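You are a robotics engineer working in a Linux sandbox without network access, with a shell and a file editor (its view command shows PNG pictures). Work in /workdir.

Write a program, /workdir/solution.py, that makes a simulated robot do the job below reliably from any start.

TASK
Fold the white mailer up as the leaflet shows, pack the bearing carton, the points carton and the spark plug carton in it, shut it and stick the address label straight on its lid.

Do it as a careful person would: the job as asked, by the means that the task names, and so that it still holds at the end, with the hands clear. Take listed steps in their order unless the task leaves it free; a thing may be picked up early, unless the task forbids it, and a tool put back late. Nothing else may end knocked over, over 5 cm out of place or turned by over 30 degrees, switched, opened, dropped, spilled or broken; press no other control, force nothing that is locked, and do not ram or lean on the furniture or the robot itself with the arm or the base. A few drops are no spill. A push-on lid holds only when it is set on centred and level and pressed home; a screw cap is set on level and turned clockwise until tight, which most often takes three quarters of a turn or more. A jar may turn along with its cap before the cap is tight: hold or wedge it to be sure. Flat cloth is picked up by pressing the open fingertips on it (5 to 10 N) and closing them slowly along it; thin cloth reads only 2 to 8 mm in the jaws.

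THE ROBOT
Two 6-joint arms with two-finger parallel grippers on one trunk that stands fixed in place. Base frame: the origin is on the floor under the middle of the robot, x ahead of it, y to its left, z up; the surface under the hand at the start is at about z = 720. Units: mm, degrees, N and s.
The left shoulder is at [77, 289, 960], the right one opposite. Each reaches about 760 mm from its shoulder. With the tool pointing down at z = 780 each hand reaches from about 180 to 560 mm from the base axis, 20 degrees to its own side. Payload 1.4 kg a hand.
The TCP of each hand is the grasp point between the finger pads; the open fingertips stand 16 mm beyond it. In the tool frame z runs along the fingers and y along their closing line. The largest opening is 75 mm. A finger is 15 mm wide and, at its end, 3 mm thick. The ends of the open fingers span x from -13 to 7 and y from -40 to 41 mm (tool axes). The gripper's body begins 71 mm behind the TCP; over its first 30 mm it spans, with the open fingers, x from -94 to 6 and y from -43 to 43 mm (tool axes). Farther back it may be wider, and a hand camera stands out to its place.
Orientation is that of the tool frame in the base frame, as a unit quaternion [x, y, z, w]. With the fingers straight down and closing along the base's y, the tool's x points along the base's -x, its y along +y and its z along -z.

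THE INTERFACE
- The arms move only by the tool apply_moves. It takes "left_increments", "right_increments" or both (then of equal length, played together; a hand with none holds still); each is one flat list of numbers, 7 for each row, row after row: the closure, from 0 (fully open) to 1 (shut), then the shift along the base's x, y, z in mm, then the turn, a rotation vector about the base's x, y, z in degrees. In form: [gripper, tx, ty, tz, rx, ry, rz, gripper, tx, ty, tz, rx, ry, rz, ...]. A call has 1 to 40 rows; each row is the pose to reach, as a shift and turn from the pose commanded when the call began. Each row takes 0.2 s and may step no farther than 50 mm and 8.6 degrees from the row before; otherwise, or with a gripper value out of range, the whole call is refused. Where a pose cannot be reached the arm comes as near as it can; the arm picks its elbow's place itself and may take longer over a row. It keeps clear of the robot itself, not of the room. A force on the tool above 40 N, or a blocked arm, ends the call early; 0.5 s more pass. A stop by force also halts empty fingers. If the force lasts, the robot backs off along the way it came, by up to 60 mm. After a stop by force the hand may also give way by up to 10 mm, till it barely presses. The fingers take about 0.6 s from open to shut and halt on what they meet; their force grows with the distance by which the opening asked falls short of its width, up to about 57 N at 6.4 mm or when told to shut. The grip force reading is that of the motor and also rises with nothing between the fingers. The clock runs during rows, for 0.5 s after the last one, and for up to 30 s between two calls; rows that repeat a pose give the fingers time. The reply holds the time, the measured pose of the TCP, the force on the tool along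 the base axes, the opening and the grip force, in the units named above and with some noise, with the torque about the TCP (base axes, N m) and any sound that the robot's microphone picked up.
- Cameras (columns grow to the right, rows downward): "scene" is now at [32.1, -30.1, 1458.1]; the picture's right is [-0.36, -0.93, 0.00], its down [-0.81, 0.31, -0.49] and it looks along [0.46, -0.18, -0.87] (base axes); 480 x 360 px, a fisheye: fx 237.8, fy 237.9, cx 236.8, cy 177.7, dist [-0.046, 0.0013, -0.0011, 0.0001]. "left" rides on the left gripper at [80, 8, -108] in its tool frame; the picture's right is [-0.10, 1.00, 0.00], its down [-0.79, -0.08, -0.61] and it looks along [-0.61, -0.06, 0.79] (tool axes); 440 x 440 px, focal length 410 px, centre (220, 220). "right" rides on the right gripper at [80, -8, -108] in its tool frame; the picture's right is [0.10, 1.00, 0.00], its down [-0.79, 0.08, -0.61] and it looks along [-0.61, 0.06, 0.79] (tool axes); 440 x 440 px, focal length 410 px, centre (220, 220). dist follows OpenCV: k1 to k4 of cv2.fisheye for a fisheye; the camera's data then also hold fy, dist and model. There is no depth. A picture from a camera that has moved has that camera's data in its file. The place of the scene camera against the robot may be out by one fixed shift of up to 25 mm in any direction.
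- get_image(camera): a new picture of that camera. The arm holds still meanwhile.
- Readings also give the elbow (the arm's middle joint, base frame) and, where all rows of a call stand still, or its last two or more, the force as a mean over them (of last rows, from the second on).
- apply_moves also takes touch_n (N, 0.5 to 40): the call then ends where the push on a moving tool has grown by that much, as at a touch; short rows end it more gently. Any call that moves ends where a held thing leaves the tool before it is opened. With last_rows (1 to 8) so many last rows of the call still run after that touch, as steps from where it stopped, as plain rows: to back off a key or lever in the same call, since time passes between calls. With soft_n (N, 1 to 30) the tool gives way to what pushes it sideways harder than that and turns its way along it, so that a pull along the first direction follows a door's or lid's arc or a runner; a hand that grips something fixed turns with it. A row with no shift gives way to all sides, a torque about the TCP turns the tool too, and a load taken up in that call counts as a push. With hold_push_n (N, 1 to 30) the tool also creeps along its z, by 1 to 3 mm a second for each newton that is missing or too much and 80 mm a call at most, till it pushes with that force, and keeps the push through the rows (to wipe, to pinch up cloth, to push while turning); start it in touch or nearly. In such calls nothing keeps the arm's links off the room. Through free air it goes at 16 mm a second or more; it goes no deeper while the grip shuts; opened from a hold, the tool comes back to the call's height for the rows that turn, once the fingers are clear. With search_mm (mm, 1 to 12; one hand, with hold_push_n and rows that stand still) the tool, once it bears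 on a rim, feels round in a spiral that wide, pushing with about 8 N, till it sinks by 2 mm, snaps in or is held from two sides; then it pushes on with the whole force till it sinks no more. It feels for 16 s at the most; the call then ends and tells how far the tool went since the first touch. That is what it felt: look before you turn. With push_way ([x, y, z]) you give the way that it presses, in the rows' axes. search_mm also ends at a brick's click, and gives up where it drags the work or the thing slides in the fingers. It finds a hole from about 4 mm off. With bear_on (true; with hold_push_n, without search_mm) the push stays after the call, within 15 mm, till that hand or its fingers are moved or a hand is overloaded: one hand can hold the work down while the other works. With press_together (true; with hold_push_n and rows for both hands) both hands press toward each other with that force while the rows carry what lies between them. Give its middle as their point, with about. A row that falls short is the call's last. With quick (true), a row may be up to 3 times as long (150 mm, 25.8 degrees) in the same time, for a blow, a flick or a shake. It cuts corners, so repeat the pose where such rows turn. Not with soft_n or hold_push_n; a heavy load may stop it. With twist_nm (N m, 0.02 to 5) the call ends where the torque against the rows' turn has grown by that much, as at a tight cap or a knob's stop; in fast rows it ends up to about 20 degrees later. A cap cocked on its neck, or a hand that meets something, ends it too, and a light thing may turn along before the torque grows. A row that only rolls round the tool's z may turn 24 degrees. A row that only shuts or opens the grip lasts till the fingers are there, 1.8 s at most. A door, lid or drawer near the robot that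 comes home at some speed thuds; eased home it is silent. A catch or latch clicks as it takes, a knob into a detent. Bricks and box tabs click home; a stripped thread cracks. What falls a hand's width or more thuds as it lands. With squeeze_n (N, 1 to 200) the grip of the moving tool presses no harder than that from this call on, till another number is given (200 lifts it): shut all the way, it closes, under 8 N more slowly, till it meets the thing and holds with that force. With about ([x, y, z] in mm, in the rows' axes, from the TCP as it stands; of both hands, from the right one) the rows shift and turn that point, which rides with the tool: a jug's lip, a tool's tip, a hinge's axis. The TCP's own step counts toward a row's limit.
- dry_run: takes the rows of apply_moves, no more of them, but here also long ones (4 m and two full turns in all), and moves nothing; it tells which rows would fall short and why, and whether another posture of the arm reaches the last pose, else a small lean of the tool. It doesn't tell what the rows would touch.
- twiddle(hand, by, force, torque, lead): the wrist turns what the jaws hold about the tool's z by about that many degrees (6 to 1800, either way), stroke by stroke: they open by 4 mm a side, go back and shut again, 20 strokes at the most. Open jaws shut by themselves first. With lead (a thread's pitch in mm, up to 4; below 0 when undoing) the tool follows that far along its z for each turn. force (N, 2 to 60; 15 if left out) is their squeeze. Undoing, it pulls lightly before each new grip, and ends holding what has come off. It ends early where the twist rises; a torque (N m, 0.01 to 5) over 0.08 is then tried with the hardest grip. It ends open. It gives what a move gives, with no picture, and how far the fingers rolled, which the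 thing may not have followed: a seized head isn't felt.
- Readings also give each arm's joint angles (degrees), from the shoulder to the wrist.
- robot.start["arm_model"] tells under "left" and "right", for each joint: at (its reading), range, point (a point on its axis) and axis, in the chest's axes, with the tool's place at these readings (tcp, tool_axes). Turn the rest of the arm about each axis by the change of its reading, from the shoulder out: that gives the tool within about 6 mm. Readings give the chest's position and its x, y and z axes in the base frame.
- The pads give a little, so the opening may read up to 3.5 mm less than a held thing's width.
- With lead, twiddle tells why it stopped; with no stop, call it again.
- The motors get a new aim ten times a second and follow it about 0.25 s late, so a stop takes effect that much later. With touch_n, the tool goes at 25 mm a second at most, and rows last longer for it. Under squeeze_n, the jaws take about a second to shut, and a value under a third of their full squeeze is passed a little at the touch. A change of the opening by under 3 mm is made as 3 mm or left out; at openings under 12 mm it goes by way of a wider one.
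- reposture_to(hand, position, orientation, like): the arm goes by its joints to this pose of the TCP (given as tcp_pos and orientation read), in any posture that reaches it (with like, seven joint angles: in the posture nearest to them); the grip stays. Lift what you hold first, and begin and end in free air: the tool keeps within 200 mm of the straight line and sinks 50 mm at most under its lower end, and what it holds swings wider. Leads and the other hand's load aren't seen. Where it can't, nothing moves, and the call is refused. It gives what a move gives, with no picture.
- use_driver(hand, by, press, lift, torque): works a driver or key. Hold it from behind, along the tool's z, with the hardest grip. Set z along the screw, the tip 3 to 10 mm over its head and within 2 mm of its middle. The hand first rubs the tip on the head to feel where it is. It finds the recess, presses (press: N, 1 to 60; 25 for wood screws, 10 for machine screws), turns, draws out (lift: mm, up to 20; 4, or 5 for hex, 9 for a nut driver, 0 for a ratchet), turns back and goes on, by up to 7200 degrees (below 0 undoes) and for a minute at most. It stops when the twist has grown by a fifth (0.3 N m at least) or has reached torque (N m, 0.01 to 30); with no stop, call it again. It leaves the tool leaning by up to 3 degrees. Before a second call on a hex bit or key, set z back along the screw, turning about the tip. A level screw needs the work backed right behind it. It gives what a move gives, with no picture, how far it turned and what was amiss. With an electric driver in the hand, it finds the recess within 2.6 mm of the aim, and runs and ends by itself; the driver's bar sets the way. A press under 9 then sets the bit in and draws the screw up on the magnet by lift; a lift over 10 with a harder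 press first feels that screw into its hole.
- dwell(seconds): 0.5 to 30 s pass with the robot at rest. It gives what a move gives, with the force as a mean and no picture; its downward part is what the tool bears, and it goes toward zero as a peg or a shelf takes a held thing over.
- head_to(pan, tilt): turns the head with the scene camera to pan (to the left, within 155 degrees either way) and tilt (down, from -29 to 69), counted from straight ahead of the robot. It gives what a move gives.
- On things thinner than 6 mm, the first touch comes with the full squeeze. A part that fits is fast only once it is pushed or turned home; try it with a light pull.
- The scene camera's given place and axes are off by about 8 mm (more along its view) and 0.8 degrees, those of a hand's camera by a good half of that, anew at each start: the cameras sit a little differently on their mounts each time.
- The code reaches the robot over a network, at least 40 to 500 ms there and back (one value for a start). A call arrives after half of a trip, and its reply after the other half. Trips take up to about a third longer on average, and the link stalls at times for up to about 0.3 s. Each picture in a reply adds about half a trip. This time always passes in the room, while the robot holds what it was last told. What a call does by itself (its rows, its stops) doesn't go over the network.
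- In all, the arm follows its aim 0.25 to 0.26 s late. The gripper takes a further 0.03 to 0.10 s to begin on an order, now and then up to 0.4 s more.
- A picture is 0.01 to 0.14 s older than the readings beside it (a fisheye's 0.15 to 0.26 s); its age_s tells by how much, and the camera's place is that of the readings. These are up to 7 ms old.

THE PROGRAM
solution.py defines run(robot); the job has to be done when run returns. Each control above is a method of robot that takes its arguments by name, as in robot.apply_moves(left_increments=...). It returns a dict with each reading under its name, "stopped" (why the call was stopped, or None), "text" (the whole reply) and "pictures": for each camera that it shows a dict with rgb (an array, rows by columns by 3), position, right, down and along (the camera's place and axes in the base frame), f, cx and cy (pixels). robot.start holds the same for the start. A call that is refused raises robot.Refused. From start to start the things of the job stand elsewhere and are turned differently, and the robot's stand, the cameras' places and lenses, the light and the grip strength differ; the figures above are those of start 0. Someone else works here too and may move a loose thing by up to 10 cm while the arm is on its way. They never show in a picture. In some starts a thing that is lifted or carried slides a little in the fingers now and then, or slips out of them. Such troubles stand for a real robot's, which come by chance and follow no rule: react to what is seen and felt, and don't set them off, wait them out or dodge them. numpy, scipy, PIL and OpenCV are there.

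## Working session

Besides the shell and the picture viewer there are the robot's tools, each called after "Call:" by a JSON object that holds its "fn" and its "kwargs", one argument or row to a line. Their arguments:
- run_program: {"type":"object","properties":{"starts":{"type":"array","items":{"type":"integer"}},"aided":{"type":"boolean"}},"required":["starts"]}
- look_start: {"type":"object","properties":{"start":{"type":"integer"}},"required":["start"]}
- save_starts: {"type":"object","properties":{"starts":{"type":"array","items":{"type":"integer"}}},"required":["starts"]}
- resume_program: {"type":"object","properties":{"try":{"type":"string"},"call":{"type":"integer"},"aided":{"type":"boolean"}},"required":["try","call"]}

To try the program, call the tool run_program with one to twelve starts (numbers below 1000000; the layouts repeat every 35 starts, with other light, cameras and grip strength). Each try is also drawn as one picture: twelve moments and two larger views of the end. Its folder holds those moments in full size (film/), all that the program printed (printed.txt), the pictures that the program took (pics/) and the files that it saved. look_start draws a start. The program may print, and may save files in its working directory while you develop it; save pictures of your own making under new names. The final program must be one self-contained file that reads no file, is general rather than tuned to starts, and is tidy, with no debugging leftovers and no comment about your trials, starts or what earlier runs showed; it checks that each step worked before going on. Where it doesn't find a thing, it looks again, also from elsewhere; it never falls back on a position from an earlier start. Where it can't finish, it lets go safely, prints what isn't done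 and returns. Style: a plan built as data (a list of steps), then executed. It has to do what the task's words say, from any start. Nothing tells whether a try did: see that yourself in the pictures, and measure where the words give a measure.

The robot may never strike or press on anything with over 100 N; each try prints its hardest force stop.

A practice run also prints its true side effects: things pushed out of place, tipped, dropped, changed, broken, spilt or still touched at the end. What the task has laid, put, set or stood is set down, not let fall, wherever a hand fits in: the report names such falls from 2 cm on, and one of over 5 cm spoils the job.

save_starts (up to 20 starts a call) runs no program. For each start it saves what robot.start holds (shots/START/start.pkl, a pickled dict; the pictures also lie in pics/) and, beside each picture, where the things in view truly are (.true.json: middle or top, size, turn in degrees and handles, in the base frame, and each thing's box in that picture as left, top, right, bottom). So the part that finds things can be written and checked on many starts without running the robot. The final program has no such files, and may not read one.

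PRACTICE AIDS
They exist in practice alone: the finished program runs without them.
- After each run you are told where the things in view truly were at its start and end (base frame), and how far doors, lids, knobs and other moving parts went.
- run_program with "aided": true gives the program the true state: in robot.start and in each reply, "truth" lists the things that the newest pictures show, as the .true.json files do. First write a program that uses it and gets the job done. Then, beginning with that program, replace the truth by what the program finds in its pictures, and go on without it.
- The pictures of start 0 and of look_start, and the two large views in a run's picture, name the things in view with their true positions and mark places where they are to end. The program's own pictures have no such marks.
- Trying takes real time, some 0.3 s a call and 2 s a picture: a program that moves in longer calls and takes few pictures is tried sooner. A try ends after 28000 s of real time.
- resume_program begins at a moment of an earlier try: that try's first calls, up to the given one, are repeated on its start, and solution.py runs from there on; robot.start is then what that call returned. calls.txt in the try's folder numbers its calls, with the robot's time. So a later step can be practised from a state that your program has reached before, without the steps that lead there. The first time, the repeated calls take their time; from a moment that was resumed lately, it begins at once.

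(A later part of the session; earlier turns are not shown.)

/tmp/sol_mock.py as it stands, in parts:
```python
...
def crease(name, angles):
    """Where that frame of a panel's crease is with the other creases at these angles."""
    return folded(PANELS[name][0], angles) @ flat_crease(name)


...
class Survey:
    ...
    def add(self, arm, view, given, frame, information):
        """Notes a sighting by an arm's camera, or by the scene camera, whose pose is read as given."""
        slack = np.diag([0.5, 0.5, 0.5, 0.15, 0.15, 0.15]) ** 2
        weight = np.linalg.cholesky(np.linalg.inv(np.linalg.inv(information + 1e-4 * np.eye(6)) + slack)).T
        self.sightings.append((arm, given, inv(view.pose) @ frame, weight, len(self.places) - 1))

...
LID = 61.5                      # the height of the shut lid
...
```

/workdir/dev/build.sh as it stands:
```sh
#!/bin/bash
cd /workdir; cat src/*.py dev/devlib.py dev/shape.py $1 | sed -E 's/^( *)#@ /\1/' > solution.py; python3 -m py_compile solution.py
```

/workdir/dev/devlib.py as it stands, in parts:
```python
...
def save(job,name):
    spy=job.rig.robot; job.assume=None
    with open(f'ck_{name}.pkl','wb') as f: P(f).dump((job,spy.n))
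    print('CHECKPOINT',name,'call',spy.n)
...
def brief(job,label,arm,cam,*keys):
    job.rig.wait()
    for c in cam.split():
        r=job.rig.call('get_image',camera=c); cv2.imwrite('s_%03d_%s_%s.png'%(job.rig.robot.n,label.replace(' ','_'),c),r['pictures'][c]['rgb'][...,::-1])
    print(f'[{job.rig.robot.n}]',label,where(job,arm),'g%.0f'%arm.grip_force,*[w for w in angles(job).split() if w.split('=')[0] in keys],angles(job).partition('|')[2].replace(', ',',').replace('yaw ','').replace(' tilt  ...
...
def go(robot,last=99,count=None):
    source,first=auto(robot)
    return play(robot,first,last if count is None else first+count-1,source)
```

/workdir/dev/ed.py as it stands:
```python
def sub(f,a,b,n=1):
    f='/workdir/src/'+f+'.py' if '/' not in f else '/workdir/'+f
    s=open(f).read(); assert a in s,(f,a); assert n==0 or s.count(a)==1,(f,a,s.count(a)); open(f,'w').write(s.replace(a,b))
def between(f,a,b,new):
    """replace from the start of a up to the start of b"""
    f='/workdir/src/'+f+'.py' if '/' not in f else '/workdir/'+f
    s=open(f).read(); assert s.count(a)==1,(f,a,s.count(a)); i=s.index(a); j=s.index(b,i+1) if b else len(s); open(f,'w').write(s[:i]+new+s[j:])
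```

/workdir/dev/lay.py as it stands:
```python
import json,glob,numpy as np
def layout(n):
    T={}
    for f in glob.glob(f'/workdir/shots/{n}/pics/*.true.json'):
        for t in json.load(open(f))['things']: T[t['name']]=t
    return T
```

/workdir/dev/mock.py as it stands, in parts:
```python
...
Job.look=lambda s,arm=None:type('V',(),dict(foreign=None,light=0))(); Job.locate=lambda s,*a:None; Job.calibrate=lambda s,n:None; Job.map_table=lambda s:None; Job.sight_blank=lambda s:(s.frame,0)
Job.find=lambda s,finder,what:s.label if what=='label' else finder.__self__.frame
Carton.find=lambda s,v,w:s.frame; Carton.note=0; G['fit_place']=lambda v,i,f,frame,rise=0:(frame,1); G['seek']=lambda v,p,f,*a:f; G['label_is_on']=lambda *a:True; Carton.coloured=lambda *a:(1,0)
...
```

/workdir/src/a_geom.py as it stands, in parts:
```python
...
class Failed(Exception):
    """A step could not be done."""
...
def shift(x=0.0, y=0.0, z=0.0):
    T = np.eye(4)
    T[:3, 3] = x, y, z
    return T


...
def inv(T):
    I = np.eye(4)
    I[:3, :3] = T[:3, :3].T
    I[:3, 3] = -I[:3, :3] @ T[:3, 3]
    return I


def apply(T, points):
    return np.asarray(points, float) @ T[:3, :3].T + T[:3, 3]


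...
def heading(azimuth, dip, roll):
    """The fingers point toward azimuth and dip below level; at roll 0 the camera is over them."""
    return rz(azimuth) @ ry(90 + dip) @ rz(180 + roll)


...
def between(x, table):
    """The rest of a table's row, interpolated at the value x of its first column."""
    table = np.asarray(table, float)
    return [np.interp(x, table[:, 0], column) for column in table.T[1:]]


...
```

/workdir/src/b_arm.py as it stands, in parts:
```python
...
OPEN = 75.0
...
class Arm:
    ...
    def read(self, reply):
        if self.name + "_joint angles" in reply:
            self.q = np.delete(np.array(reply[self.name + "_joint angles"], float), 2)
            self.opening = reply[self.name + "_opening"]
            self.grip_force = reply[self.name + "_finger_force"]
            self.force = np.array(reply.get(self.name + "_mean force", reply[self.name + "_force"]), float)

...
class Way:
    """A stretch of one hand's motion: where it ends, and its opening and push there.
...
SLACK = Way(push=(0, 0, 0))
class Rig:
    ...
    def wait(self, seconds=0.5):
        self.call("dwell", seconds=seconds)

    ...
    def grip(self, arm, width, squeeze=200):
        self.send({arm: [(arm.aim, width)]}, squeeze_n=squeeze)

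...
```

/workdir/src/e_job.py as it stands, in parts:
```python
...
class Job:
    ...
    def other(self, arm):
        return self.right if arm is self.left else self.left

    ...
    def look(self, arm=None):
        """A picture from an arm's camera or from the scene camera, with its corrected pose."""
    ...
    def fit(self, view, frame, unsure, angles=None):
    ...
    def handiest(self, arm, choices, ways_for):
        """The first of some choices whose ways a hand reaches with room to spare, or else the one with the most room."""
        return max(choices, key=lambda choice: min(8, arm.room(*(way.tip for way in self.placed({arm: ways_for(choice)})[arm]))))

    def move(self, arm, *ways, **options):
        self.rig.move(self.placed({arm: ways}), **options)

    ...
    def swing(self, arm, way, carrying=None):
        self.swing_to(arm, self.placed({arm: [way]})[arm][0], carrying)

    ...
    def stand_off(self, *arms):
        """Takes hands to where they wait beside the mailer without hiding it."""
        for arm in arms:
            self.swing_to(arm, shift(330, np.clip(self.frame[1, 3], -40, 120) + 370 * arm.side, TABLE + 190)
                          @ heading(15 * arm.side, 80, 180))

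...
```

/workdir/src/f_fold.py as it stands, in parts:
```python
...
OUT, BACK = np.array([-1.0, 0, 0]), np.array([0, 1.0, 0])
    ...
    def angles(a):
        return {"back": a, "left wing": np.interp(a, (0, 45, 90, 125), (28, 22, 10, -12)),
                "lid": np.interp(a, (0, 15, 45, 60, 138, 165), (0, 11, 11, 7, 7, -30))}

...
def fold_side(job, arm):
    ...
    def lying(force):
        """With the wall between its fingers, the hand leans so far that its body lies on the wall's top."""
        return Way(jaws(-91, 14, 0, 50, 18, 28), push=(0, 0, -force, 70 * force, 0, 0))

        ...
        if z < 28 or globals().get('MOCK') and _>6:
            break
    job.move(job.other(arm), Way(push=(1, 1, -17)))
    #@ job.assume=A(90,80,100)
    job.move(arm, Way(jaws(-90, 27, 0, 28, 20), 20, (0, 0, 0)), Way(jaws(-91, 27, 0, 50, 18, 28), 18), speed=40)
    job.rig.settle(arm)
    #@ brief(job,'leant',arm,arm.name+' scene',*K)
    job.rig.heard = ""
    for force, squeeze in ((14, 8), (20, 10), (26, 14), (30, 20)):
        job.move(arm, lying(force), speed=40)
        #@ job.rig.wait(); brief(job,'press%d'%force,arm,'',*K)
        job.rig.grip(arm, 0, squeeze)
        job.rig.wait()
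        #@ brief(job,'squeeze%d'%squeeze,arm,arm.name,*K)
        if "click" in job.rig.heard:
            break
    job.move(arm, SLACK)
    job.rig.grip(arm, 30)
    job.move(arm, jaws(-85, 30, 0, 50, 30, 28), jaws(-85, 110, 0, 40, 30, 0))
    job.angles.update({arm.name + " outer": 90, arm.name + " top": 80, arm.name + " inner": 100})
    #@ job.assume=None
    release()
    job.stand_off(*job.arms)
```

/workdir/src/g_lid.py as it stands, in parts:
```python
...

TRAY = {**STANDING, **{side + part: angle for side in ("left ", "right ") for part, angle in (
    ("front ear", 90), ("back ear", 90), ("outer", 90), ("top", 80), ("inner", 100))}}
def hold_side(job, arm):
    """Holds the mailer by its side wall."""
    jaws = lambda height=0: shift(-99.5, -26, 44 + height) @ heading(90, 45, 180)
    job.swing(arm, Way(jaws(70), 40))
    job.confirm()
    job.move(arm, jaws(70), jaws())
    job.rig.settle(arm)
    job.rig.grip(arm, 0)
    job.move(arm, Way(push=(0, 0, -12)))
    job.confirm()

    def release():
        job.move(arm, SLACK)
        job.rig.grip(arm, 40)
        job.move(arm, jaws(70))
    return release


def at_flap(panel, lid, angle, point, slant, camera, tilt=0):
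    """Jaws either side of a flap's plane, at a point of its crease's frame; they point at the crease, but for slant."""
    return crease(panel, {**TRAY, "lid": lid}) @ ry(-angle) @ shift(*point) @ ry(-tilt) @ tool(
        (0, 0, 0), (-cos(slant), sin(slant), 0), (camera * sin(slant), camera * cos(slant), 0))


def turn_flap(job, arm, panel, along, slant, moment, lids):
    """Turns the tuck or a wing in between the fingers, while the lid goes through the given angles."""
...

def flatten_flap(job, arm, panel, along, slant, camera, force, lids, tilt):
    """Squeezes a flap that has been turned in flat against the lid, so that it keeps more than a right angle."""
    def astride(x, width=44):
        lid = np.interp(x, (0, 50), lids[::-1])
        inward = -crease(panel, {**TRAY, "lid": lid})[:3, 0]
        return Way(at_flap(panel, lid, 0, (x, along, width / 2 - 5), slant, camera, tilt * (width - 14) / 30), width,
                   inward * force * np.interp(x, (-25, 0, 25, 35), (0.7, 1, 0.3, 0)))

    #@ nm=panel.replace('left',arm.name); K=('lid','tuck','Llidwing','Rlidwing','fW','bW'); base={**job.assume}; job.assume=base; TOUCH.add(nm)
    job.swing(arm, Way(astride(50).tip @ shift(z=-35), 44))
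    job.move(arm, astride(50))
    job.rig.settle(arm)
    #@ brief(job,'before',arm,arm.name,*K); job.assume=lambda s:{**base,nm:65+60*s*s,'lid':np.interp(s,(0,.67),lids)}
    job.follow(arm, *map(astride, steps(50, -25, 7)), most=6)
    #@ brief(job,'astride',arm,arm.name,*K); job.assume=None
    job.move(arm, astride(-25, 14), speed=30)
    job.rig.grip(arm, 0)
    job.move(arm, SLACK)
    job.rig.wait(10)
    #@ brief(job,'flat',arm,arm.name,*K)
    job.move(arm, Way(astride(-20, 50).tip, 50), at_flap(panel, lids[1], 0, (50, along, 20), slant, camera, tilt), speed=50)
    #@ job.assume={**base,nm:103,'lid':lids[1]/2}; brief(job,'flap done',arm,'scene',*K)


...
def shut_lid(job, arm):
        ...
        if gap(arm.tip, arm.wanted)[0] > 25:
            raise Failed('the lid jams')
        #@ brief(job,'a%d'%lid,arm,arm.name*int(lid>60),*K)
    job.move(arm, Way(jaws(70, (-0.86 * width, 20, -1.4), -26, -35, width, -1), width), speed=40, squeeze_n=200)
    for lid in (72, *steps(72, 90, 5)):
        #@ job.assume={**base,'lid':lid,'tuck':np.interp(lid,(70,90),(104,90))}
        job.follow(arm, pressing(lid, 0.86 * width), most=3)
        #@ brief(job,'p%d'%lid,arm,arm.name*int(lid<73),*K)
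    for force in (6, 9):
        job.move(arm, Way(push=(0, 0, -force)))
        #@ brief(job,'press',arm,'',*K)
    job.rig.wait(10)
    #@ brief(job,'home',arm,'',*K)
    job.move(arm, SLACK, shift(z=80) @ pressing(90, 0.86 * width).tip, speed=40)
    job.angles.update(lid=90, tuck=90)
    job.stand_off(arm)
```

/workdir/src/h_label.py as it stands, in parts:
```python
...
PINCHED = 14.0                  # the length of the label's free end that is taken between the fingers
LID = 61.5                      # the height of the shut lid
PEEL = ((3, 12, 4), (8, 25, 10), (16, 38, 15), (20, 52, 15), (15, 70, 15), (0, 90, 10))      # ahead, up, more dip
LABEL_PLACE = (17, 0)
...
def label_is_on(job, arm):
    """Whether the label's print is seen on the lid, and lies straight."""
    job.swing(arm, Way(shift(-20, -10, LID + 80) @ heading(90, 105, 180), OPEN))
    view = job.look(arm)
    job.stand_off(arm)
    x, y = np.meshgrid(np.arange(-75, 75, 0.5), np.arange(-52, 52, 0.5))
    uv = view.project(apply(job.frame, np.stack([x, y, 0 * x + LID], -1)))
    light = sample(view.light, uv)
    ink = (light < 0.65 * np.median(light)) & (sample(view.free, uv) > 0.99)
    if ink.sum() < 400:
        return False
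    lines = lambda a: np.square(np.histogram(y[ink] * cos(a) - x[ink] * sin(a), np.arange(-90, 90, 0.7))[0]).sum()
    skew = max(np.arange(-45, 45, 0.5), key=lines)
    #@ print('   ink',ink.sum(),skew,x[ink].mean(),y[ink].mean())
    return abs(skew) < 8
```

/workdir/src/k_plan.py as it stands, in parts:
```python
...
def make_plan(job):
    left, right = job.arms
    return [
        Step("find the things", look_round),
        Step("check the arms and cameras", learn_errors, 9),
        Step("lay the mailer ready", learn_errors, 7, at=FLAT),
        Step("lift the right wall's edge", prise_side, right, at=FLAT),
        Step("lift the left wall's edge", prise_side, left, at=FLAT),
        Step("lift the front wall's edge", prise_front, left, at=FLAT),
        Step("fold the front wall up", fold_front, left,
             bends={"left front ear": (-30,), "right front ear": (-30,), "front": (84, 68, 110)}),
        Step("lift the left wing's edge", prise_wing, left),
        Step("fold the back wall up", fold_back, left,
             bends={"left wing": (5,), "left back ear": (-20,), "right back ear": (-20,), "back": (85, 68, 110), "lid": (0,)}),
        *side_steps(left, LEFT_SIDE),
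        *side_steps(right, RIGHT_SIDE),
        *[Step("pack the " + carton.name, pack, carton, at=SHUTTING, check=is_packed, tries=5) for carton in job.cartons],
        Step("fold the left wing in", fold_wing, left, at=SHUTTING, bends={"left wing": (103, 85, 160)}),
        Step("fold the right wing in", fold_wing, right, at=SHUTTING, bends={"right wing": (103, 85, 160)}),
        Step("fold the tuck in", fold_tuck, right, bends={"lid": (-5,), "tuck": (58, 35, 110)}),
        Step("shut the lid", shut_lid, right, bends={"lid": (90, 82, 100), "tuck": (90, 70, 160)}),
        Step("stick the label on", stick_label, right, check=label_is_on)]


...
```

```bash
cd /workdir; ls runs/092_start21/*.png | xargs -n1 basename | tr '\n' ' '; grep -n "^11[2-5][0-9]\|^12[3-4][0-9]" runs/092_start21/moves.txt | cut -d: -f2- | cut -c1-150; python3 -c "
from PIL import Image
import glob
R='runs/092_start21/'
W=Image.new('RGB',(1320,880)); 
for k,f in enumerate(['s_1132*','s_1145*','s_1151*','s_1240*','s_1246*']): W.paste(Image.open(glob.glob(R+f)[0]),(440*(k%3),440*(k//3)))
W.paste(Image.open(glob.glob(R+'s_1154*')[0]).crop((130,70,330,270)).resize((440,440),Image.LANCZOS),(880,440)); W.save('v/a.png')"
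```

```text
film.png s_1013_set_right.png s_1065_set_left.png s_1102_pinched_left.png s_1116_turned_scene.png s_1132_before_left.png s_1145_astride_left.png s_1151_flat_left.png s_1154_flap_done_scene.png s_1197_pinched_right.png s_1211_turned_scene.png s_1227_before_right.png s_1240_astride_right.png s_1246_flat_right.png s_1249_flap_done_scene.png s_1283_pinched_right.png s_1297_turned_scene.png s_1322_before_right.png s_1329_t62_right.png s_1348_t113_right.png s_1351_t113_right.png s_1355_squeezed_right.png s_1378_a60_right.png s_1381_a65_right.png s_1384_a70_right.png s_1388_p72_right.png s_1432_at_label_right.png s_1438_peeled_right.png s_1454_above_right.png s_1492_pressed_left.png s_1512_failed_scene.png s_1513_failed_left.png s_1514_failed_right.png 1121 l want[-171.   44.  150.] miss[-2. -8. -7.] push[0. 0. 0.] w44 g0 dq[ 0.  0.  0. -2. -1.  2.]
1122 l want[-142.   44.  130.] miss[-2. -6. -5.] push[0. 0. 0.] w44 g0 dq[ 1.  0.  1. -2. -1.  3.]
1133 l want[-135.   44.  130.] miss[-3. -0. -1.] push[ 0.1  0.7 -0. ] w44 g0 dq[ 1. -2.  1. -2. -0.  2.]
1134 l want[-128.   44.  130.] miss[-0. -3. -5.] push[ 0.7  0.8 -0. ] w44 g0 dq[ 1. -2.  0. -1. -0.  2.]
1135 l want[-122.   44.  130.] miss[ 2. -2. -4.] push[1.4 1.3 0.4] w44 g0 dq[ 1. -3.  1. -1. -0.  2.]
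1136 l want[-115.   44.  130.] miss[ 1.  1. -2.] push[1.8 1.3 0.9] w44 g0 dq[ 1. -3.  1. -2. -1.  2.]
1137 l want[-108.   44.  130.] miss[ 3. -1.  1.] push[2.2 1.1 1.2] w44 g0 dq[ 1. -2.  1. -1. -1.  2.]
1138 l want[-101.   44.  130.] miss[ 3. -1.  0.] push[2.3 1.2 1.2] w44 g0 dq[ 1. -3.  0. -1. -0.  2.]
1139 l want[-94.  44. 130.] miss[ 3. -1.  2.] push[2.6 1.1 1.3] w44 g0 dq[ 1. -2.  1. -2.  0.  2.]
1140 l want[-87.  44. 130.] miss[ 2. -2.  1.] push[2.1 1.2 1.2] w44 g0 dq[ 1. -2. -0. -1.  1.  2.]
1141 l want[-81.  44. 130.] miss[-1. -1.  2.] push[1.5 1.5 1. ] w45 g0 dq[ 1. -2.  0. -2.  1.  2.]
1142 l want[-74.  44. 130.] miss[-1. -0.  2.] push[1.5 1.8 0.7] w45 g0 dq[ 1. -2.  0. -2.  2.  2.]
1143 l want[-67.  44. 130.] miss[ 0. -0.  1.] push[1.4 2.  0.4] w45 g0 dq[ 1. -2.  0. -2.  2.  2.]
1146 l want[-67.  59. 130.] miss[ 1. -5.  1.] push[ 3.1 -0.  -0. ] w14 g1 dq[ 1.  1. -1. -0.  0.  1.]
1148 l want[-67.  59. 130.] miss[-1. -3.  2.] push[0. 0. 0.] w6 g60 dq[ 0.  1. -1.  0.  2.  2.]
1152 l want[-142.   41.  130.] miss[ 26. -23.  -6.] push[0. 0. 0.] w53 g30 dq[-4. -0. -1. -2.  2. -1.]
1157 l want[-370. -109.  190.] miss[3. 1. 3.] push[0. 0. 0.] w50 g0 dq[-0. -1.  1.  0.  1. -1.]
1158 r want[100. -26.  44.] miss[-7. -2.  2.] push[0. 0. 0.] w8 g60 dq[-0. -1.  1. -0.  2.  0.]
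1230 r want[122.  44. 130.] miss[-1. -2.  0.] push[-2.9  1.8 -0.6] w44 g0 dq[ 1. -2.  2. -4. -1.  4.]
1231 r want[115.  44. 130.] miss[-2.  2.  0.] push[-3.7  2.1 -0.7] w44 g0 dq[ 1. -2.  3. -4. -1.  3.]
1232 r want[108.  44. 130.] miss[-2. -1. -4.] push[-3.8  1.5 -0.5] w44 g0 dq[ 1. -2.  2. -3. -1.  4.]
1233 r want[101.  44. 130.] miss[-2. -2. -5.] push[-4.   1.5  0. ] w44 g0 dq[ 1. -3.  2. -4. -1.  4.]
1234 r want[ 94.  44. 130.] miss[-0. -1. -2.] push[-4.3  1.6  0.6] w44 g0 dq[ 1. -3.  2. -4. -1.  4.]
1235 r want[ 87.  44. 130.] miss[-0. -1. -2.] push[-4.1  1.6  0.9] w44 g1 dq[ 1. -3.  2. -5. -1.  4.]
1236 r want[ 81.  44. 130.] miss[ 0. -1. -1.] push[-3.5  1.6  1.1] w44 g0 dq[ 1. -3.  2. -5. -1.  4.]
1237 r want[ 74.  44. 130.] miss[ 0. -2.  0.] push[-3.2  1.7  1.2] w44 g0 dq[ 1. -3.  2. -4. -1.  4.]
1238 r want[ 67.  44. 130.] miss[ 1. -0.  1.] push[-2.9  2.   1.1] w44 g0 dq[ 1. -3.  2. -4. -0.  4.]
1241 r want[ 67.  59. 130.] miss[-2. -4.  5.] push[-3.1 -0.  -0. ] w14 g1 dq[ 1.  0.  1. -2.  0.  2.]
1243 r want[ 67.  59. 130.] miss[ 0. -2.  5.] push[0. 0. 0.] w6 g11 dq[ 0.  0.  1. -2.  2.  2.]
1247 r want[142.  41. 130.] miss[ 4. -1. -1.] push[0. 0. 0.] w50 g0 dq[ 0. -0.  1. -2.  1.  2.]
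```

View /workdir/v/a.png

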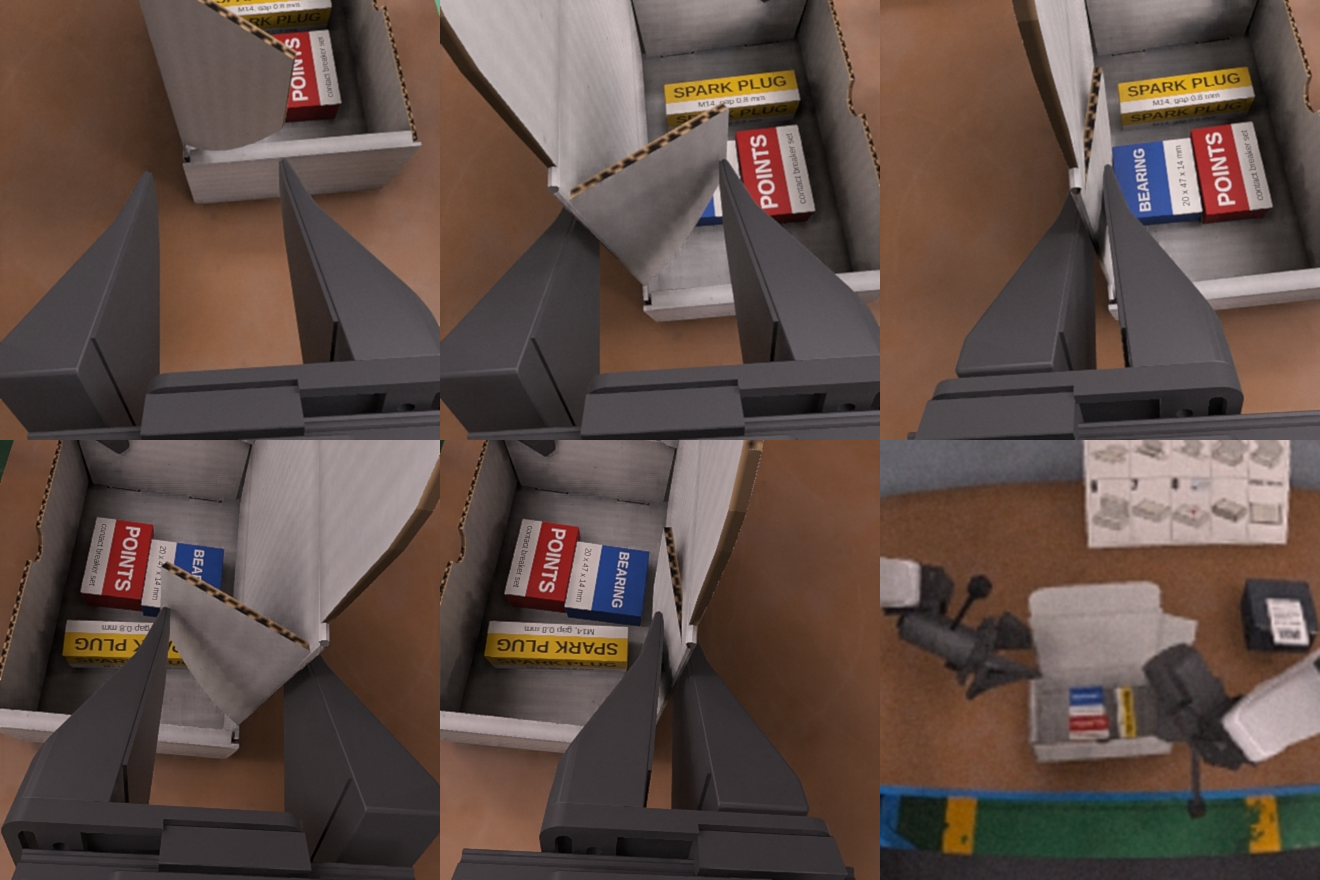

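```bash
cd /workdir; sed -n '1,125p' src/e_job.py; sed -n '/^def best_angle/,$p' src/c_see.py
```

```text
# ---------------------------------------------------------------- the robot at the table

HEAD = dict(pan=0.0, tilt=58.0)
CREASES = {      # how far each kind may have sprung since it was last seen, and the angles that it may stand at
    "front": (4, 0, 100), "back": (4, 0, 100), "lid": (5, -60, 100), "tuck": (6, 0, 140), "ear": (10, -60, 100),
    "wing": (8, -30, 140), "inner": (6, 0, 110), "outer": (2, 0, 100), "top": (3, 0, 100)}


def face_points(faces, step=12.0):
    """Points on the edges of faces, and on the lines from there to their middles."""
    rims = [apply(T, np.vstack([edge_points(polygon, min(step, np.ptp(polygon, axis=0).max() - 1))[0],
                                np.c_[polygon, np.zeros(len(polygon))]])) for T, polygon in faces]
    return np.vstack([np.linspace(rim, rim.mean(0), 3, endpoint=False).reshape(-1, 3) for rim in rims])


def footprint(polygons):
    """The cells of the map that some outlines cover."""
    mask = np.zeros(GRID.shape[:2], np.uint8)
    for polygon in polygons:
        cv2.fillPoly(mask, [np.round(cell(polygon) * 8).astype(np.int32)], 1, shift=3)
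    return mask > 0


def laid(T, polygon):
    return apply(T, np.c_[polygon, np.zeros(len(polygon))])


def distance_to(cells):
    """A function that gives how far points lie from some cells of the map."""
    distances = PITCH * np.minimum(cv2.distanceTransform((~cells).astype(np.uint8), cv2.DIST_L2, 5), 200)
    return lambda points: sample(distances, cell(points))


class Job:
    """The robot, and what it knows of the things on the table."""

    def __init__(self, robot):
        self.rig = Rig(robot)
        self.left, self.right = self.arms = self.rig.arms
        self.survey = Survey(self.arms)
        self.masks = {}             # where each hand's open fingers leave its camera's view free
        self.frame = None           # the mailer's
        self.angles = {}            # of its creases that have been bent
        self.cartons = list_cartons()       # those that are still on the table
        self.label = None           # its frame on the feeder
        self.table = self.tall = self.clutter = np.zeros(GRID.shape[:2], bool)
        self.scene = None, None     # the count of calls when the newest scene picture was taken, and that picture
        self.setbacks = 0           # how often the present step has failed
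        self.backdrop = 1.0         # where the scene camera has the bare table behind the mailer

    def other(self, arm):
        return self.right if arm is self.left else self.left

    # Looking

    def look(self, arm=None):
        """A picture from an arm's camera or from the scene camera, with its corrected pose."""
        name = arm.name if arm else "scene"
        if not arm and self.scene[0] == self.rig.calls:
            return copy(self.scene[1])
        self.rig.wait()
        view = View(self.rig.call("get_image", camera=name)["pictures"][name])
        if arm:
            view.given, view.pose = arm.q, arm.camera(arm.q, arm.errors)
            view.free = self.masks.get(arm, view.free)
        else:
            view.given, view.pose = view.pose, view.pose @ nudge(self.survey.scene_error)
        for seen in self.arms:
            if seen is not arm:
                view.hide(*seen.body(seen.q, seen.opening))
        #@ log_view(self,view,name)
        if not arm:
            self.scene = self.rig.calls, view
        return copy(view)

    def locate(self, *unsure):
        """Finds the mailer anew, and the angles of its creases; those named may stand at any angle."""
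        for attempt in range(2):
            view = self.look()
            view.free = view.free * self.backdrop
            frame, angles, share = self.fit(view, self.frame, unsure)
            if share < 0.92:
                frame, angles, share = self.fit(view, frame, unsure, angles)
            if share < 0.85:
                other = seek(view, [(np.clip(2 * view.card, 0, 1), lambda T: mailer_faces(T, self.angles))],
                             self.frame, 126, range(-35, 36, 5), 6.0)
                frame, angles, share = max((frame, angles, share), self.fit(view, other, unsure), key=lambda fit: fit[2])
            #@ log_locate(self,frame,angles,share,unsure)
            if share > 0.55:
                self.frame, self.angles = frame, angles
                return
            self.park()
        raise Failed("the mailer isn't seen as it should be")

    def fit(self, view, frame, unsure, angles=None):
        angles = dict(angles or self.angles)
        for _ in range(2 if unsure else 1):
            for name in unsure:
                angles[name] = best_angle(view, frame, angles, name, np.arange(*CREASES[name.split()[-1]][1:], 8.0))
                angles[name] = best_angle(view, frame, angles, name, angles[name] + np.arange(-6, 7, 2.0))
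            frame, angles, share = fit_mailer(view, frame, angles, {name: CREASES[name.split()[-1]][0] for name in angles})
        return frame, angles, share

    def confirm(self):
        """With a hand on its way to the mailer: checks that it still lies there."""
        before = self.frame
        self.locate()
        if max(np.divide(gap(before, self.frame), (15, 6))) > 1:
            raise Moved("the mailer has been moved")

    def find(self, finder, what):
        """Looks for a thing with the scene camera, then with the hands' cameras from round the table."""
        where = grown(self.table, -4)
        frame = finder(self.look(), where)
        if frame is None:
            self.park()
            frame = finder(self.look(), where)
        for arm in self.arms:
            for x, y, azimuth in ((330, 430, 60), (470, 400, 20), (420, 220, 0)):
                if frame is None:
                    self.swing_to(arm, Way(shift(x, y * arm.side, TABLE + 280) @ heading(azimuth * arm.side, 95, 180), OPEN))
                    frame = finder(self.look(arm), where)
            if frame is None:
                self.park(arm)
        if frame is None:
def best_angle(view, frame, angles, name, tried):
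    """Of some angles of a crease, the one at which the mailer best covers the card that is seen."""
    card = np.interp(view.blue - view.red, (0, 0.63, 0.95, 1.2), (0, 1, 1, 0)) * (view.light > 0.75)
    evidence = (card - 0.55) * view.free
    scores = [(view.cover(mailer_faces(frame, {**angles, name: a})) * evidence).sum() - 0.05 * abs(a - angles.get(name, 0))
              for a in tried]
    return tried[int(np.argmax(scores))]


def fit_mailer(view, frame, angles, spreads):
    """The mailer's frame and angles, of which those in spreads are unsure by so much; and the share that fits."""
    frame_of = lambda x: shift(*x[:2]) @ frame @ rz(x[2])
    angles_of = lambda x: {**angles, **dict(zip(spreads, x[3:]))}
    x, information, share = fit_shape(
        view, view.card, lambda x: mailer_faces(frame_of(x), angles_of(x)),
        np.r_[0, 0, 0, [angles.get(name, 0.0) for name in spreads]], (10, 10, 4, *spreads.values()), (4, 3, 2, 2))
    return frame_of(x), angles_of(x), share
```

```bash
cd /workdir/dev && python3 - <<'EOF'
from ed import *
sub('g_lid','''    job.rig.grip(arm, 0)
    job.move(arm, Way(push=(0, 0, -12)))''','''    job.rig.grip(arm, 0, 26)
    job.move(arm, Way(push=(0, 0, -12)))''')
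sub('g_lid','''    job.move(arm, Way(astride(-20, 50).tip, 50), at_flap(panel, lids[1], 0, (50, along, 20), slant, camera, tilt), speed=50)''',
'''    job.move(arm, Way(beside(-25, 72), 72), beside(40, 72), speed=50)''')
between('g_lid','def flatten_flap(','    #@ nm=','''def flatten_wing(job, arm):
    """Squeezes a wing that has been turned in flat against the lid, so that it keeps more than a right angle."""
    def beside(x, width):
        """One finger is just behind the lid, with its tip so far out from the wing's crease."""
        return at_flap("left wing", 0, 0, (x, -190, width / 2 - 5), 35, -1)

    def astride(x, width=44):
        return Way(beside(x, width), width, OUT * np.interp(x, (-25, 0, 25, 35), (3.2, 4.5, 1.4, 0)))

''')
EOF
sed -n '/^def flatten_wing/,/^def fold_tuck/p' ../src/g_lid.py; grep -n "^UP\|^OUT\|BACK" ../src/a_geom.py | head; grep -n "def between" -A8 ../src/a_geom.py; sed -n '1,75p' ../src/e_place.py
```

```text
def flatten_wing(job, arm):
    """Squeezes a wing that has been turned in flat against the lid, so that it keeps more than a right angle."""
    def beside(x, width):
        """One finger is just behind the lid, with its tip so far out from the wing's crease."""
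        return at_flap("left wing", 0, 0, (x, -190, width / 2 - 5), 35, -1)

    def astride(x, width=44):
        return Way(beside(x, width), width, OUT * np.interp(x, (-25, 0, 25, 35), (3.2, 4.5, 1.4, 0)))

    #@ nm=panel.replace('left',arm.name); K=('lid','tuck','Llidwing','Rlidwing','fW','bW'); base={**job.assume}; job.assume=base; TOUCH.add(nm)
    job.swing(arm, Way(astride(50).tip @ shift(z=-35), 44))
    job.move(arm, astride(50))
    job.rig.settle(arm)
    #@ brief(job,'before',arm,arm.name,*K); job.assume=lambda s:{**base,nm:65+60*s*s,'lid':np.interp(s,(0,.67),lids)}
    job.follow(arm, *map(astride, steps(50, -25, 7)), most=6)
    #@ brief(job,'astride',arm,arm.name,*K); job.assume=None
    job.move(arm, astride(-25, 14), speed=30)
    job.rig.grip(arm, 0)
    job.move(arm, SLACK)
    job.rig.wait(10)
    #@ brief(job,'flat',arm,arm.name,*K)
    job.move(arm, Way(beside(-25, 72), 72), beside(40, 72), speed=50)
    #@ job.assume={**base,nm:103,'lid':lids[1]/2}; brief(job,'flap done',arm,'scene',*K)


def fold_wing(job, arm):
    #@ job.assume={**job.angles}; TOUCH.update([a+b for a in ('left ','right ') for b in ('outer','inner','top','front ear')])
    release = hold_side(job, job.other(arm))
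    turn_flap(job, arm, "left wing", -205, 33, 160, (0, 0))
    job.angles[arm.name + " wing"] = 65
    flatten_flap(job, arm, "left wing", -190, 35, -1, 4.5, (0, 0), 0)
    job.angles[arm.name + " wing"] = 103
    job.stand_off(arm)
    release()
    job.stand_off(job.other(arm))


def fold_tuck(job, arm):
20:UP = np.array([0.0, 0.0, 1.0])
142:def between(x, table):
143-    """The rest of a table's row, interpolated at the value x of its first column."""
144-    table = np.asarray(table, float)
145-    return [np.interp(x, table[:, 0], column) for column in table.T[1:]]
146-
147-
148-def steps(first, last, step):
149-    """Even steps, none longer than step, from just after first to last."""
150-    return np.linspace(first, last, int(abs(last - first) / step - 1e-9) + 2)[1:]
# ---------------------------------------------------------------- making room

def box(left, right, front, back):
    return [(left, front), (right, front), (right, back), (left, back)]


class Station:
    """Where the mailer lies for a stage of the work: as near to a handy place as may be, with room for all that it
    and the low parts of the hands sweep. The farther left it lies, the more it is turned."""

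    def __init__(self, x, y, most_y, turn, card, hands):
        self.x, self.y, self.most_y, self.turn, self.card = x, y, most_y, turn, card
        self.rim = np.vstack([edge_points(polygon, 8)[0] for polygon in card + hands])

    def yaw(self, y):
        return -90 + self.turn * (y - self.y)

    def cost(self, frame, room):
        x, y = frame[:2, 3]
        lack = max(0, 15 - room(apply(frame, self.rim)).min())
        return np.square([(x - self.x) / 12, (y - self.y) / 50, wrap(yaw_of(frame) - self.yaw(y)) / 4, lack / 2]).sum()

    def place(self, job):
        room = distance_to(job.clutter)
        return min((on_table(x, y, self.yaw(y) + skew) for x, y, skew in product(
            range(self.x, self.x - 55, -6), range(self.y - 60, self.most_y + 1, 10), (-4, 0, 4))), key=lambda T: self.cost(T, room))

    def suits(self, job):
        """Whether the mailer lies well enough where it is."""
        room, best = distance_to(job.clutter), self.place(job)
        return self.cost(job.frame, room) < self.cost(best, room) + 2 or max(np.divide(gap(best, job.frame), (9, 3))) < 1


FLAT = Station(416, 20, 180, 0.12, [BLANK, box(-250, 250, -160, 70)], [box(0, 271, -135, 65)])
LEFT_SIDE = Station(415, 10, 180, 0.08, [box(-275, 233, -125, 125)], [])
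RIGHT_SIDE = Station(395, 10, 240, 0.03, [box(-110, 275, -125, 125)], [box(0, 303, -171, 186), box(0, 360, -156, 96)])
SHUTTING = Station(440, 0, 120, 0.0, [box(-150, 150, -100, 100)], [box(0, 195, -100, 130)])
STATIONS = (FLAT, LEFT_SIDE, RIGHT_SIDE, SHUTTING)
PIVOT = shift(0, 60)            # the middle of the flat blank


def drag_route(job, target):
    """Poses of the flat blank, a stroke apart, that take it to target past the things that can't be moved."""
    room = distance_to(job.clutter | (GRID[..., 0] < 120))
    rim = edge_points(BLANK, 12)[0]
    frame_at = lambda p: on_table(*p) @ inv(PIVOT)
    clear = lambda p: room(apply(frame_at(p), rim)).min()
    start, end = (np.r_[(T @ PIVOT)[:2, 3], yaw_of(T)] for T in (job.frame, target))
    needed, turn, routes = min(20, clear(start) - 3, clear(end) - 3), wrap(end[2] - start[2]), []
    for yaw in start[2] + np.array([turn, turn - 360 * np.sign(turn)]):
        routes.append([start, np.r_[end[:2], yaw]])
        routes += [[start, np.r_[x, y, start[2]], np.r_[x, y, yaw], np.r_[end[:2], yaw]]
                   for x in range(400, 501, 20) for y in range(0, 261, 20)]
    strokes = lambda a, b: max(np.linalg.norm((b - a)[:2]) / 110, abs(b - a)[2] / 45)
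    for route in sorted(routes, key=lambda route: sum(map(strokes, route, route[1:])) + 0.01 * len(route)):
        legs = [(a, b) for a, b in zip(route, route[1:]) if strokes(a, b) > 0.12 or b is route[-1]]
        if all(clear(p) >= needed for a, b in legs for p in np.linspace(a, b, 2 + int(8 * strokes(a, b)))):
            return [frame_at(p) for a, b in legs for p in np.linspace(a, b, 2 + int(strokes(a, b)))[1:]]
    raise Failed("there is no room to turn the mailer")


def between_frames(A, B, count):
    """Frames of the mailer, evenly from A to B."""
    return [blend(A @ PIVOT, B @ PIVOT, s) @ inv(PIVOT) for s in np.linspace(0, 1, count)]


def drag(job, target):
    """One stroke: both hands press on the flat blank and slide it to target."""
    frames = between_frames(job.frame, target, 3 + int(max(np.divide(gap(job.frame @ PIVOT, target @ PIVOT), (20, 8)))))
    middle, on_top = frames[len(frames) // 2], distance_to(~job.table)
    points = np.array([(x, y, CARD) for x in range(-140, 141, 10) for y in range(-100, 221, 10)
                       if cv2.pointPolygonTest(np.float32(BLANK), (x, y), True) > 13])
    points = points[np.minimum(on_top(apply(job.frame, points)), on_top(apply(target, points))) > 25]
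    paths = {}
    for arm in job.arms:
```

```bash
cd /workdir/dev && grep -n "^OUT\|^BACK\|OUT, BACK\|BACK, OUT" ../src/*.py; python3 - <<'EOF'
from ed import *
sub('g_lid',"width, OUT * np.interp(x, (-25, 0, 25, 35), (3.2, 4.5, 1.4, 0)))","width, (np.interp(x, (-25, 0, 25, 35), (3.2, 4.5, 1.4, 0)), 0, 0))")
sub('g_lid',"""    #@ nm=panel.replace('left',arm.name); K=('lid','tuck','Llidwing','Rlidwing','fW','bW'); base={**job.assume}; job.assume=base; TOUCH.add(nm)
    job.swing(arm, Way(astride(50)""","""    #@ nm=arm.name+' wing'; K=('lid','tuck','Llidwing','Rlidwing','LWtop','RWtop'); base={**job.assume}; job.assume=base; TOUCH.add(nm); lids=(0,0)
    job.swing(arm, Way(astride(50)""")
sub('g_lid','''    turn_flap(job, arm, "left wing", -205, 33, 160, (0, 0))
    job.angles[arm.name + " wing"] = 65
    flatten_flap(job, arm, "left wing", -190, 35, -1, 4.5, (0, 0), 0)
''','''    if job.angles.get(arm.name + " wing", 0) < 45:
        turn_flap(job, arm, "left wing", -205, 33, 160, (0, 0))
        job.angles[arm.name + " wing"] = 65
    flatten_wing(job, arm)
''')
sub('g_lid','''    for force in (6, 9):
        job.move(arm, Way(push=(0, 0, -force)))
''','''    if not LID - 8 < apply(inv(job.frame) @ arm.tip, [(0, s * arm.opening / 2, 0) for s in (-1, 1)])[:, 2].max() < LID + 22:
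        raise Failed("the lid doesn't go down")
    for force in (6, 9):
        job.move(arm, Way(push=(0, 0, -force)))
''')
s=open('../src/g_lid.py').read().rstrip('\n')+'''


def lid_is_shut(job, arm):
    """Looks at the lid from the side."""
    helper = job.other(arm)
    job.swing(helper, Way(shift(-150, 0, 120) @ heading(0, 82, 180), OPEN))
    job.angles["lid"] = job.fit(job.look(helper), job.frame, ["lid"])[1]["lid"]
    #@ brief(job,'lid seen at %.0f'%job.angles['lid'],helper,helper.name,'lid','tuck','LWtop','RWtop')
    job.stand_off(helper)
    return job.angles["lid"] > 84


'''
s=s.replace('''TRAY = {''','''LID = 61.5                      # the height of the shut lid
TRAY = {''',1)
open('../src/g_lid.py','w').write(s)
sub('h_label','''LID = 61.5                      # the height of the shut lid
''','')
sub('h_label','''    job.swing(arm, Way(shift(-20, -10, LID + 80) @ heading(90, 105, 180), OPEN))
''','''    over = lambda dip: Way(shift(-20, -10 + 2 * (dip - 105), LID + 80) @ heading(90, dip, 180), OPEN)
    job.swing(arm, over(job.handiest(arm, (105, 95, 85, 75), lambda dip: [over(dip)])))
''')
sub('k_plan','(103, 85, 160)','(103, 93, 160)',0)
sub('k_plan','''bends={"lid": (90, 82, 100), "tuck": (90, 70, 160)})''','''check=lid_is_shut)''')
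sub('f_fold','''        if "click" in job.rig.heard:
            break
    job.move(arm, SLACK)
    job.rig.grip(arm, 30)
''','''        if "click" in job.rig.heard:
            break
    else:
        raise Failed("the side wall's tabs don't click")
    job.move(arm, lying(force + 5), speed=40)
    job.rig.wait(3)
    #@ brief(job,'more',arm,'',*K)
    job.move(arm, SLACK)
    job.rig.grip(arm, 30)
''')
sub('f_fold','((14, 8), (20, 10), (26, 14), (30, 20))','((15, 8), (20, 10), (24, 13), (27, 18))')
EOF
cd /workdir; cat > dev/x.py <<'EOF'
def run(robot):
    go(robot)
EOF
dev/build.sh dev/x.py; V=1 python3 -u dev/mock.py 21 16 20 2>&1 | cut -c1-200 | tail -30; grep CHECKP runs/092_start21/out.txt
```

```text
../src/f_fold.py:3:OUT, BACK = np.array([-1.0, 0, 0]), np.array([0, 1.0, 0])
    shut_lid2060:  BLOCK 6 r 3.5
    shut_lid2060:  BLOCK 5 r 3.4
    shut_lid2060:  BLOCK 4 r 3.3
    shut_lid2060:  BLOCK 4 r 3.3
    shut_lid2060:  BLOCK 4 r 3.2
    do2209/shut_lid2064:  BLOCK 4 r 3.2
    shut_lid2067:  BLOCK -5 r 4.0
    shut_lid2067:  BLOCK -3 r 4.0
    shut_lid2067:  BLOCK 2 r 4.0
    shut_lid2067:  BLOCK 5 r 4.0
    do2209/shut_lid2072:  BLOCK -3 r 6.0
    do2209/shut_lid2072:  BLOCK -14 r 9.0
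    do2209/shut_lid2076:  BLOCK -8 r 7.2
Traceback (most recent call last):
  File "/workdir/dev/mock.py", line 96, in <module>
    try: step.do(job); os.environ.get('L') and print('  load',k,step.title,[max([l[1:] for l in LOADS if l[0]==n],default=0) for n in ('left','right')])
         ~~~~~~~^^^^^
  File "solution.py", line 2216, in do
    if self.check and not self.check(job, *self.arguments):
                          ~~~~~~~~~~^^^^^^^^^^^^^^^^^^^^^^
  File "solution.py", line 2085, in lid_is_shut
    job.angles["lid"] = job.fit(job.look(helper), job.frame, ["lid"])[1]["lid"]
                        ~~~~~~~^^^^^^^^^^^^^^^^^^^^^^^^^^^^^^^^^^^^^^
  File "solution.py", line 1085, in fit
    angles[name] = best_angle(view, frame, angles, name, np.arange(*CREASES[name.split()[-1]][1:], 8.0))
                   ~~~~~~~~~~^^^^^^^^^^^^^^^^^^^^^^^^^^^^^^^^^^^^^^^^^^^^^^^^^^^^^^^^^^^^^^^^^^^^^^^^^^^
  File "solution.py", line 896, in best_angle
    card = np.interp(view.blue - view.red, (0, 0.63, 0.95, 1.2), (0, 1, 1, 0)) * (view.light > 0.75)
                     ^^^^^^^^^
AttributeError: 'V' object has no attribute 'blue'
CHECKPOINT s14 call 1017
CHECKPOINT s15 call 1069
CHECKPOINT s16 call 1163
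CHECKPOINT s17 call 1256
CHECKPOINT s18 call 1308
CHECKPOINT s19 call 1406
```

```bash
cd /workdir; sed -i "s/^Job.find=lambda/Job.fit=lambda s,v,f,u:(f,{'lid':90},1); Job.find=lambda/" dev/mock.py; V=2 python3 -u dev/mock.py 21 16 20 2>&1 | cut -c1-170 | grep -v "shut_lid\|turn_flap" | tail -30
```

```text
#### layout 21 [(416, 20, -90), (415, 30, -88), (389, 90, -88), (440, 0, -90)]
  == 16 fold the left wing in
    fold_wing2000/hold_side1930:  BLOCK 5 r 12.0
    flatten_w1987: [l lid:f2@-0 4]
    fold_wing2007/release1934:  BLOCK 7 r 10.0
  == 17 fold the right wing in
    fold_wing2000/hold_side1930: [l left front ear:f1@23 -1] BLOCK 5 l 12.0
    flatten_w1987: [r lid:f1@-0 4]
    fold_wing2007/release1934: [l left front ear:f1@23 -1] BLOCK 7 l 10.0
  == 18 fold the tuck in
    fold_tuck2013/hold_side1930: [l left front ear:f1@23 -1] BLOCK 5 l 12.0
    fold_tuck2017/release1934: [l left front ear:f1@23 -1] BLOCK 7 l 10.0
  == 19 shut the lid
  == 20 stick the label on
   label 30 5 [ 0.  0. -6.] 0.0 1
    do2209/stick_lab2148/peel_labe2134: [r feeder 6]
    do2209/stick_lab2148/peel_labe2139: [r feeder 7]
    do2209/stick_lab2161: cmd 26 plate/plate
    do2209/stick_lab2165: cmd 32 plate/plate [r DECK 0]
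    do2209/stick_lab2166: [r DECK 0]
   12 s
```

Call:
{"fn": "resume_program", "kwargs": {
  "try": "092_start21",
  "call": 1069,
  "aided": true
}}

```text
start 21: the program ran to its end; ended at 2368 s after 342 calls; force stops 0; side effects: none; picture: runs/093_start21/film.png
truly, at the start (base frame, mm): white mailer middle [426.0, 30.0, 721.0], turned -81.0 degrees; bearing carton middle [583.0, 246.0, 729.0], turned -21.0 degrees; white mailer inside top [429.0, 30.0, 723.0], turned -81.0 degrees; points carton middle [482.0, -301.0, 730.0], turned -98.0 degrees; spark plug carton middle [401.0, 323.0, 732.0], turned 136.0 degrees; address label middle [558.0, -283.0, 795.0], turned -92.0 degrees; white mailer right front ear middle [355.0, -110.0, 721.0], turned to -0.0 degrees (shut 90.0, open 0.0); white mailer right wall top middle [451.0, -136.0, 721.0], turned to 0.0 degrees (shut 90.0, open 0.0); white mailer right outer wall middle [446.0, -103.0, 721.0], turned to 0.0 degrees (shut 90.0, open 0.0); white mailer right inner wall middle [456.0, -169.0, 721.0], turned to 0.0 degrees (shut 90.0, open 0.0); white mailer left front ear middle [316.0, 142.0, 721.0], turned to -0.0 degrees (shut 90.0, open 0.0); white mailer left outer wall middle [405.0, 162.0, 721.0], turned to 0.0 degrees (shut 90.0, open 0.0); white mailer left wall top middle [400.0, 196.0, 721.0], turned to 0.0 degrees (shut 90.0, open 0.0); white mailer front wall middle [335.0, 16.0, 721.0], turned to 0.0 degrees (shut 90.0, open 0.0); white mailer left inner wall middle [395.0, 229.0, 721.0], turned to 0.0 degrees (shut 90.0, open 0.0); white mailer right back ear middle [535.0, -82.0, 721.0], turned to 0.0 degrees (shut 90.0, open 0.0)
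truly, at the end (base frame, mm): white mailer middle [478.0, -3.0, 721.0], turned -85.0 degrees; white mailer inside top [482.0, -2.0, 723.0], turned -85.0 degrees; points carton middle [452.0, 15.0, 733.0], turned -84.0 degrees; spark plug carton middle [478.0, -42.0, 735.0], turned -175.0 degrees; address label middle [558.0, -283.0, 795.0], turned -92.0 degrees; white mailer left wall top middle [469.0, 97.0, 783.0], turned to 77.9 degrees (shut 90.0, open 0.0); label feeder middle [596.0, -285.0, 757.0], turned -92.0 degrees; white mailer tuck flap middle [432.0, -7.0, 861.0], turned to 67.5 degrees (shut 90.0, open 0.0); white mailer lid middle [498.0, -1.0, 826.0], turned to 42.2 degrees (shut 90.0, open 0.0); white mailer front wall middle [417.0, -8.0, 752.0], turned to 89.7 degrees (shut 90.0, open 0.0)
truly, parts that move: white mailer right front ear turns from 90 (shut) to 0 (open) degrees: -0 at the start, -0 to 89.8 on the way, 89.6 at the end; white mailer right wall top turns from 90 (shut) to 0 (open) degrees: 0 at the start, 0 to 79.1 on the way, 76.5 at the end; white mailer right outer wall turns from 90 (shut) to 0 (open) degrees: 0 at the start, 0 to 89.7 on the way, 89.7 at the end; white mailer right inner wall turns from 90 (shut) to 0 (open) degrees: 0 at the start, 0 to 102.7 on the way, 102.7 at the end; white mailer left front ear turns from 90 (shut) to 0 (open) degrees: -0 at the start, -0 to 89.7 on the way, 89.6 at the end; white mailer left outer wall turns from 90 (shut) to 0 (open) degrees: 0 at the start, 0 to 90.2 on the way, 89.7 at the end; white mailer left wall top turns from 90 (shut) to 0 (open) degrees: 0 at the start, 0 to 79.3 on the way, 77.9 at the end; white mailer front wall turns from 90 (shut) to 0 (open) degrees: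 0 at the start, 0 to 90.3 on the way, 89.7 at the end
Trouble as I tried to shut the lid: it isn't seen to be done.
GAVE UP shut the lid
```

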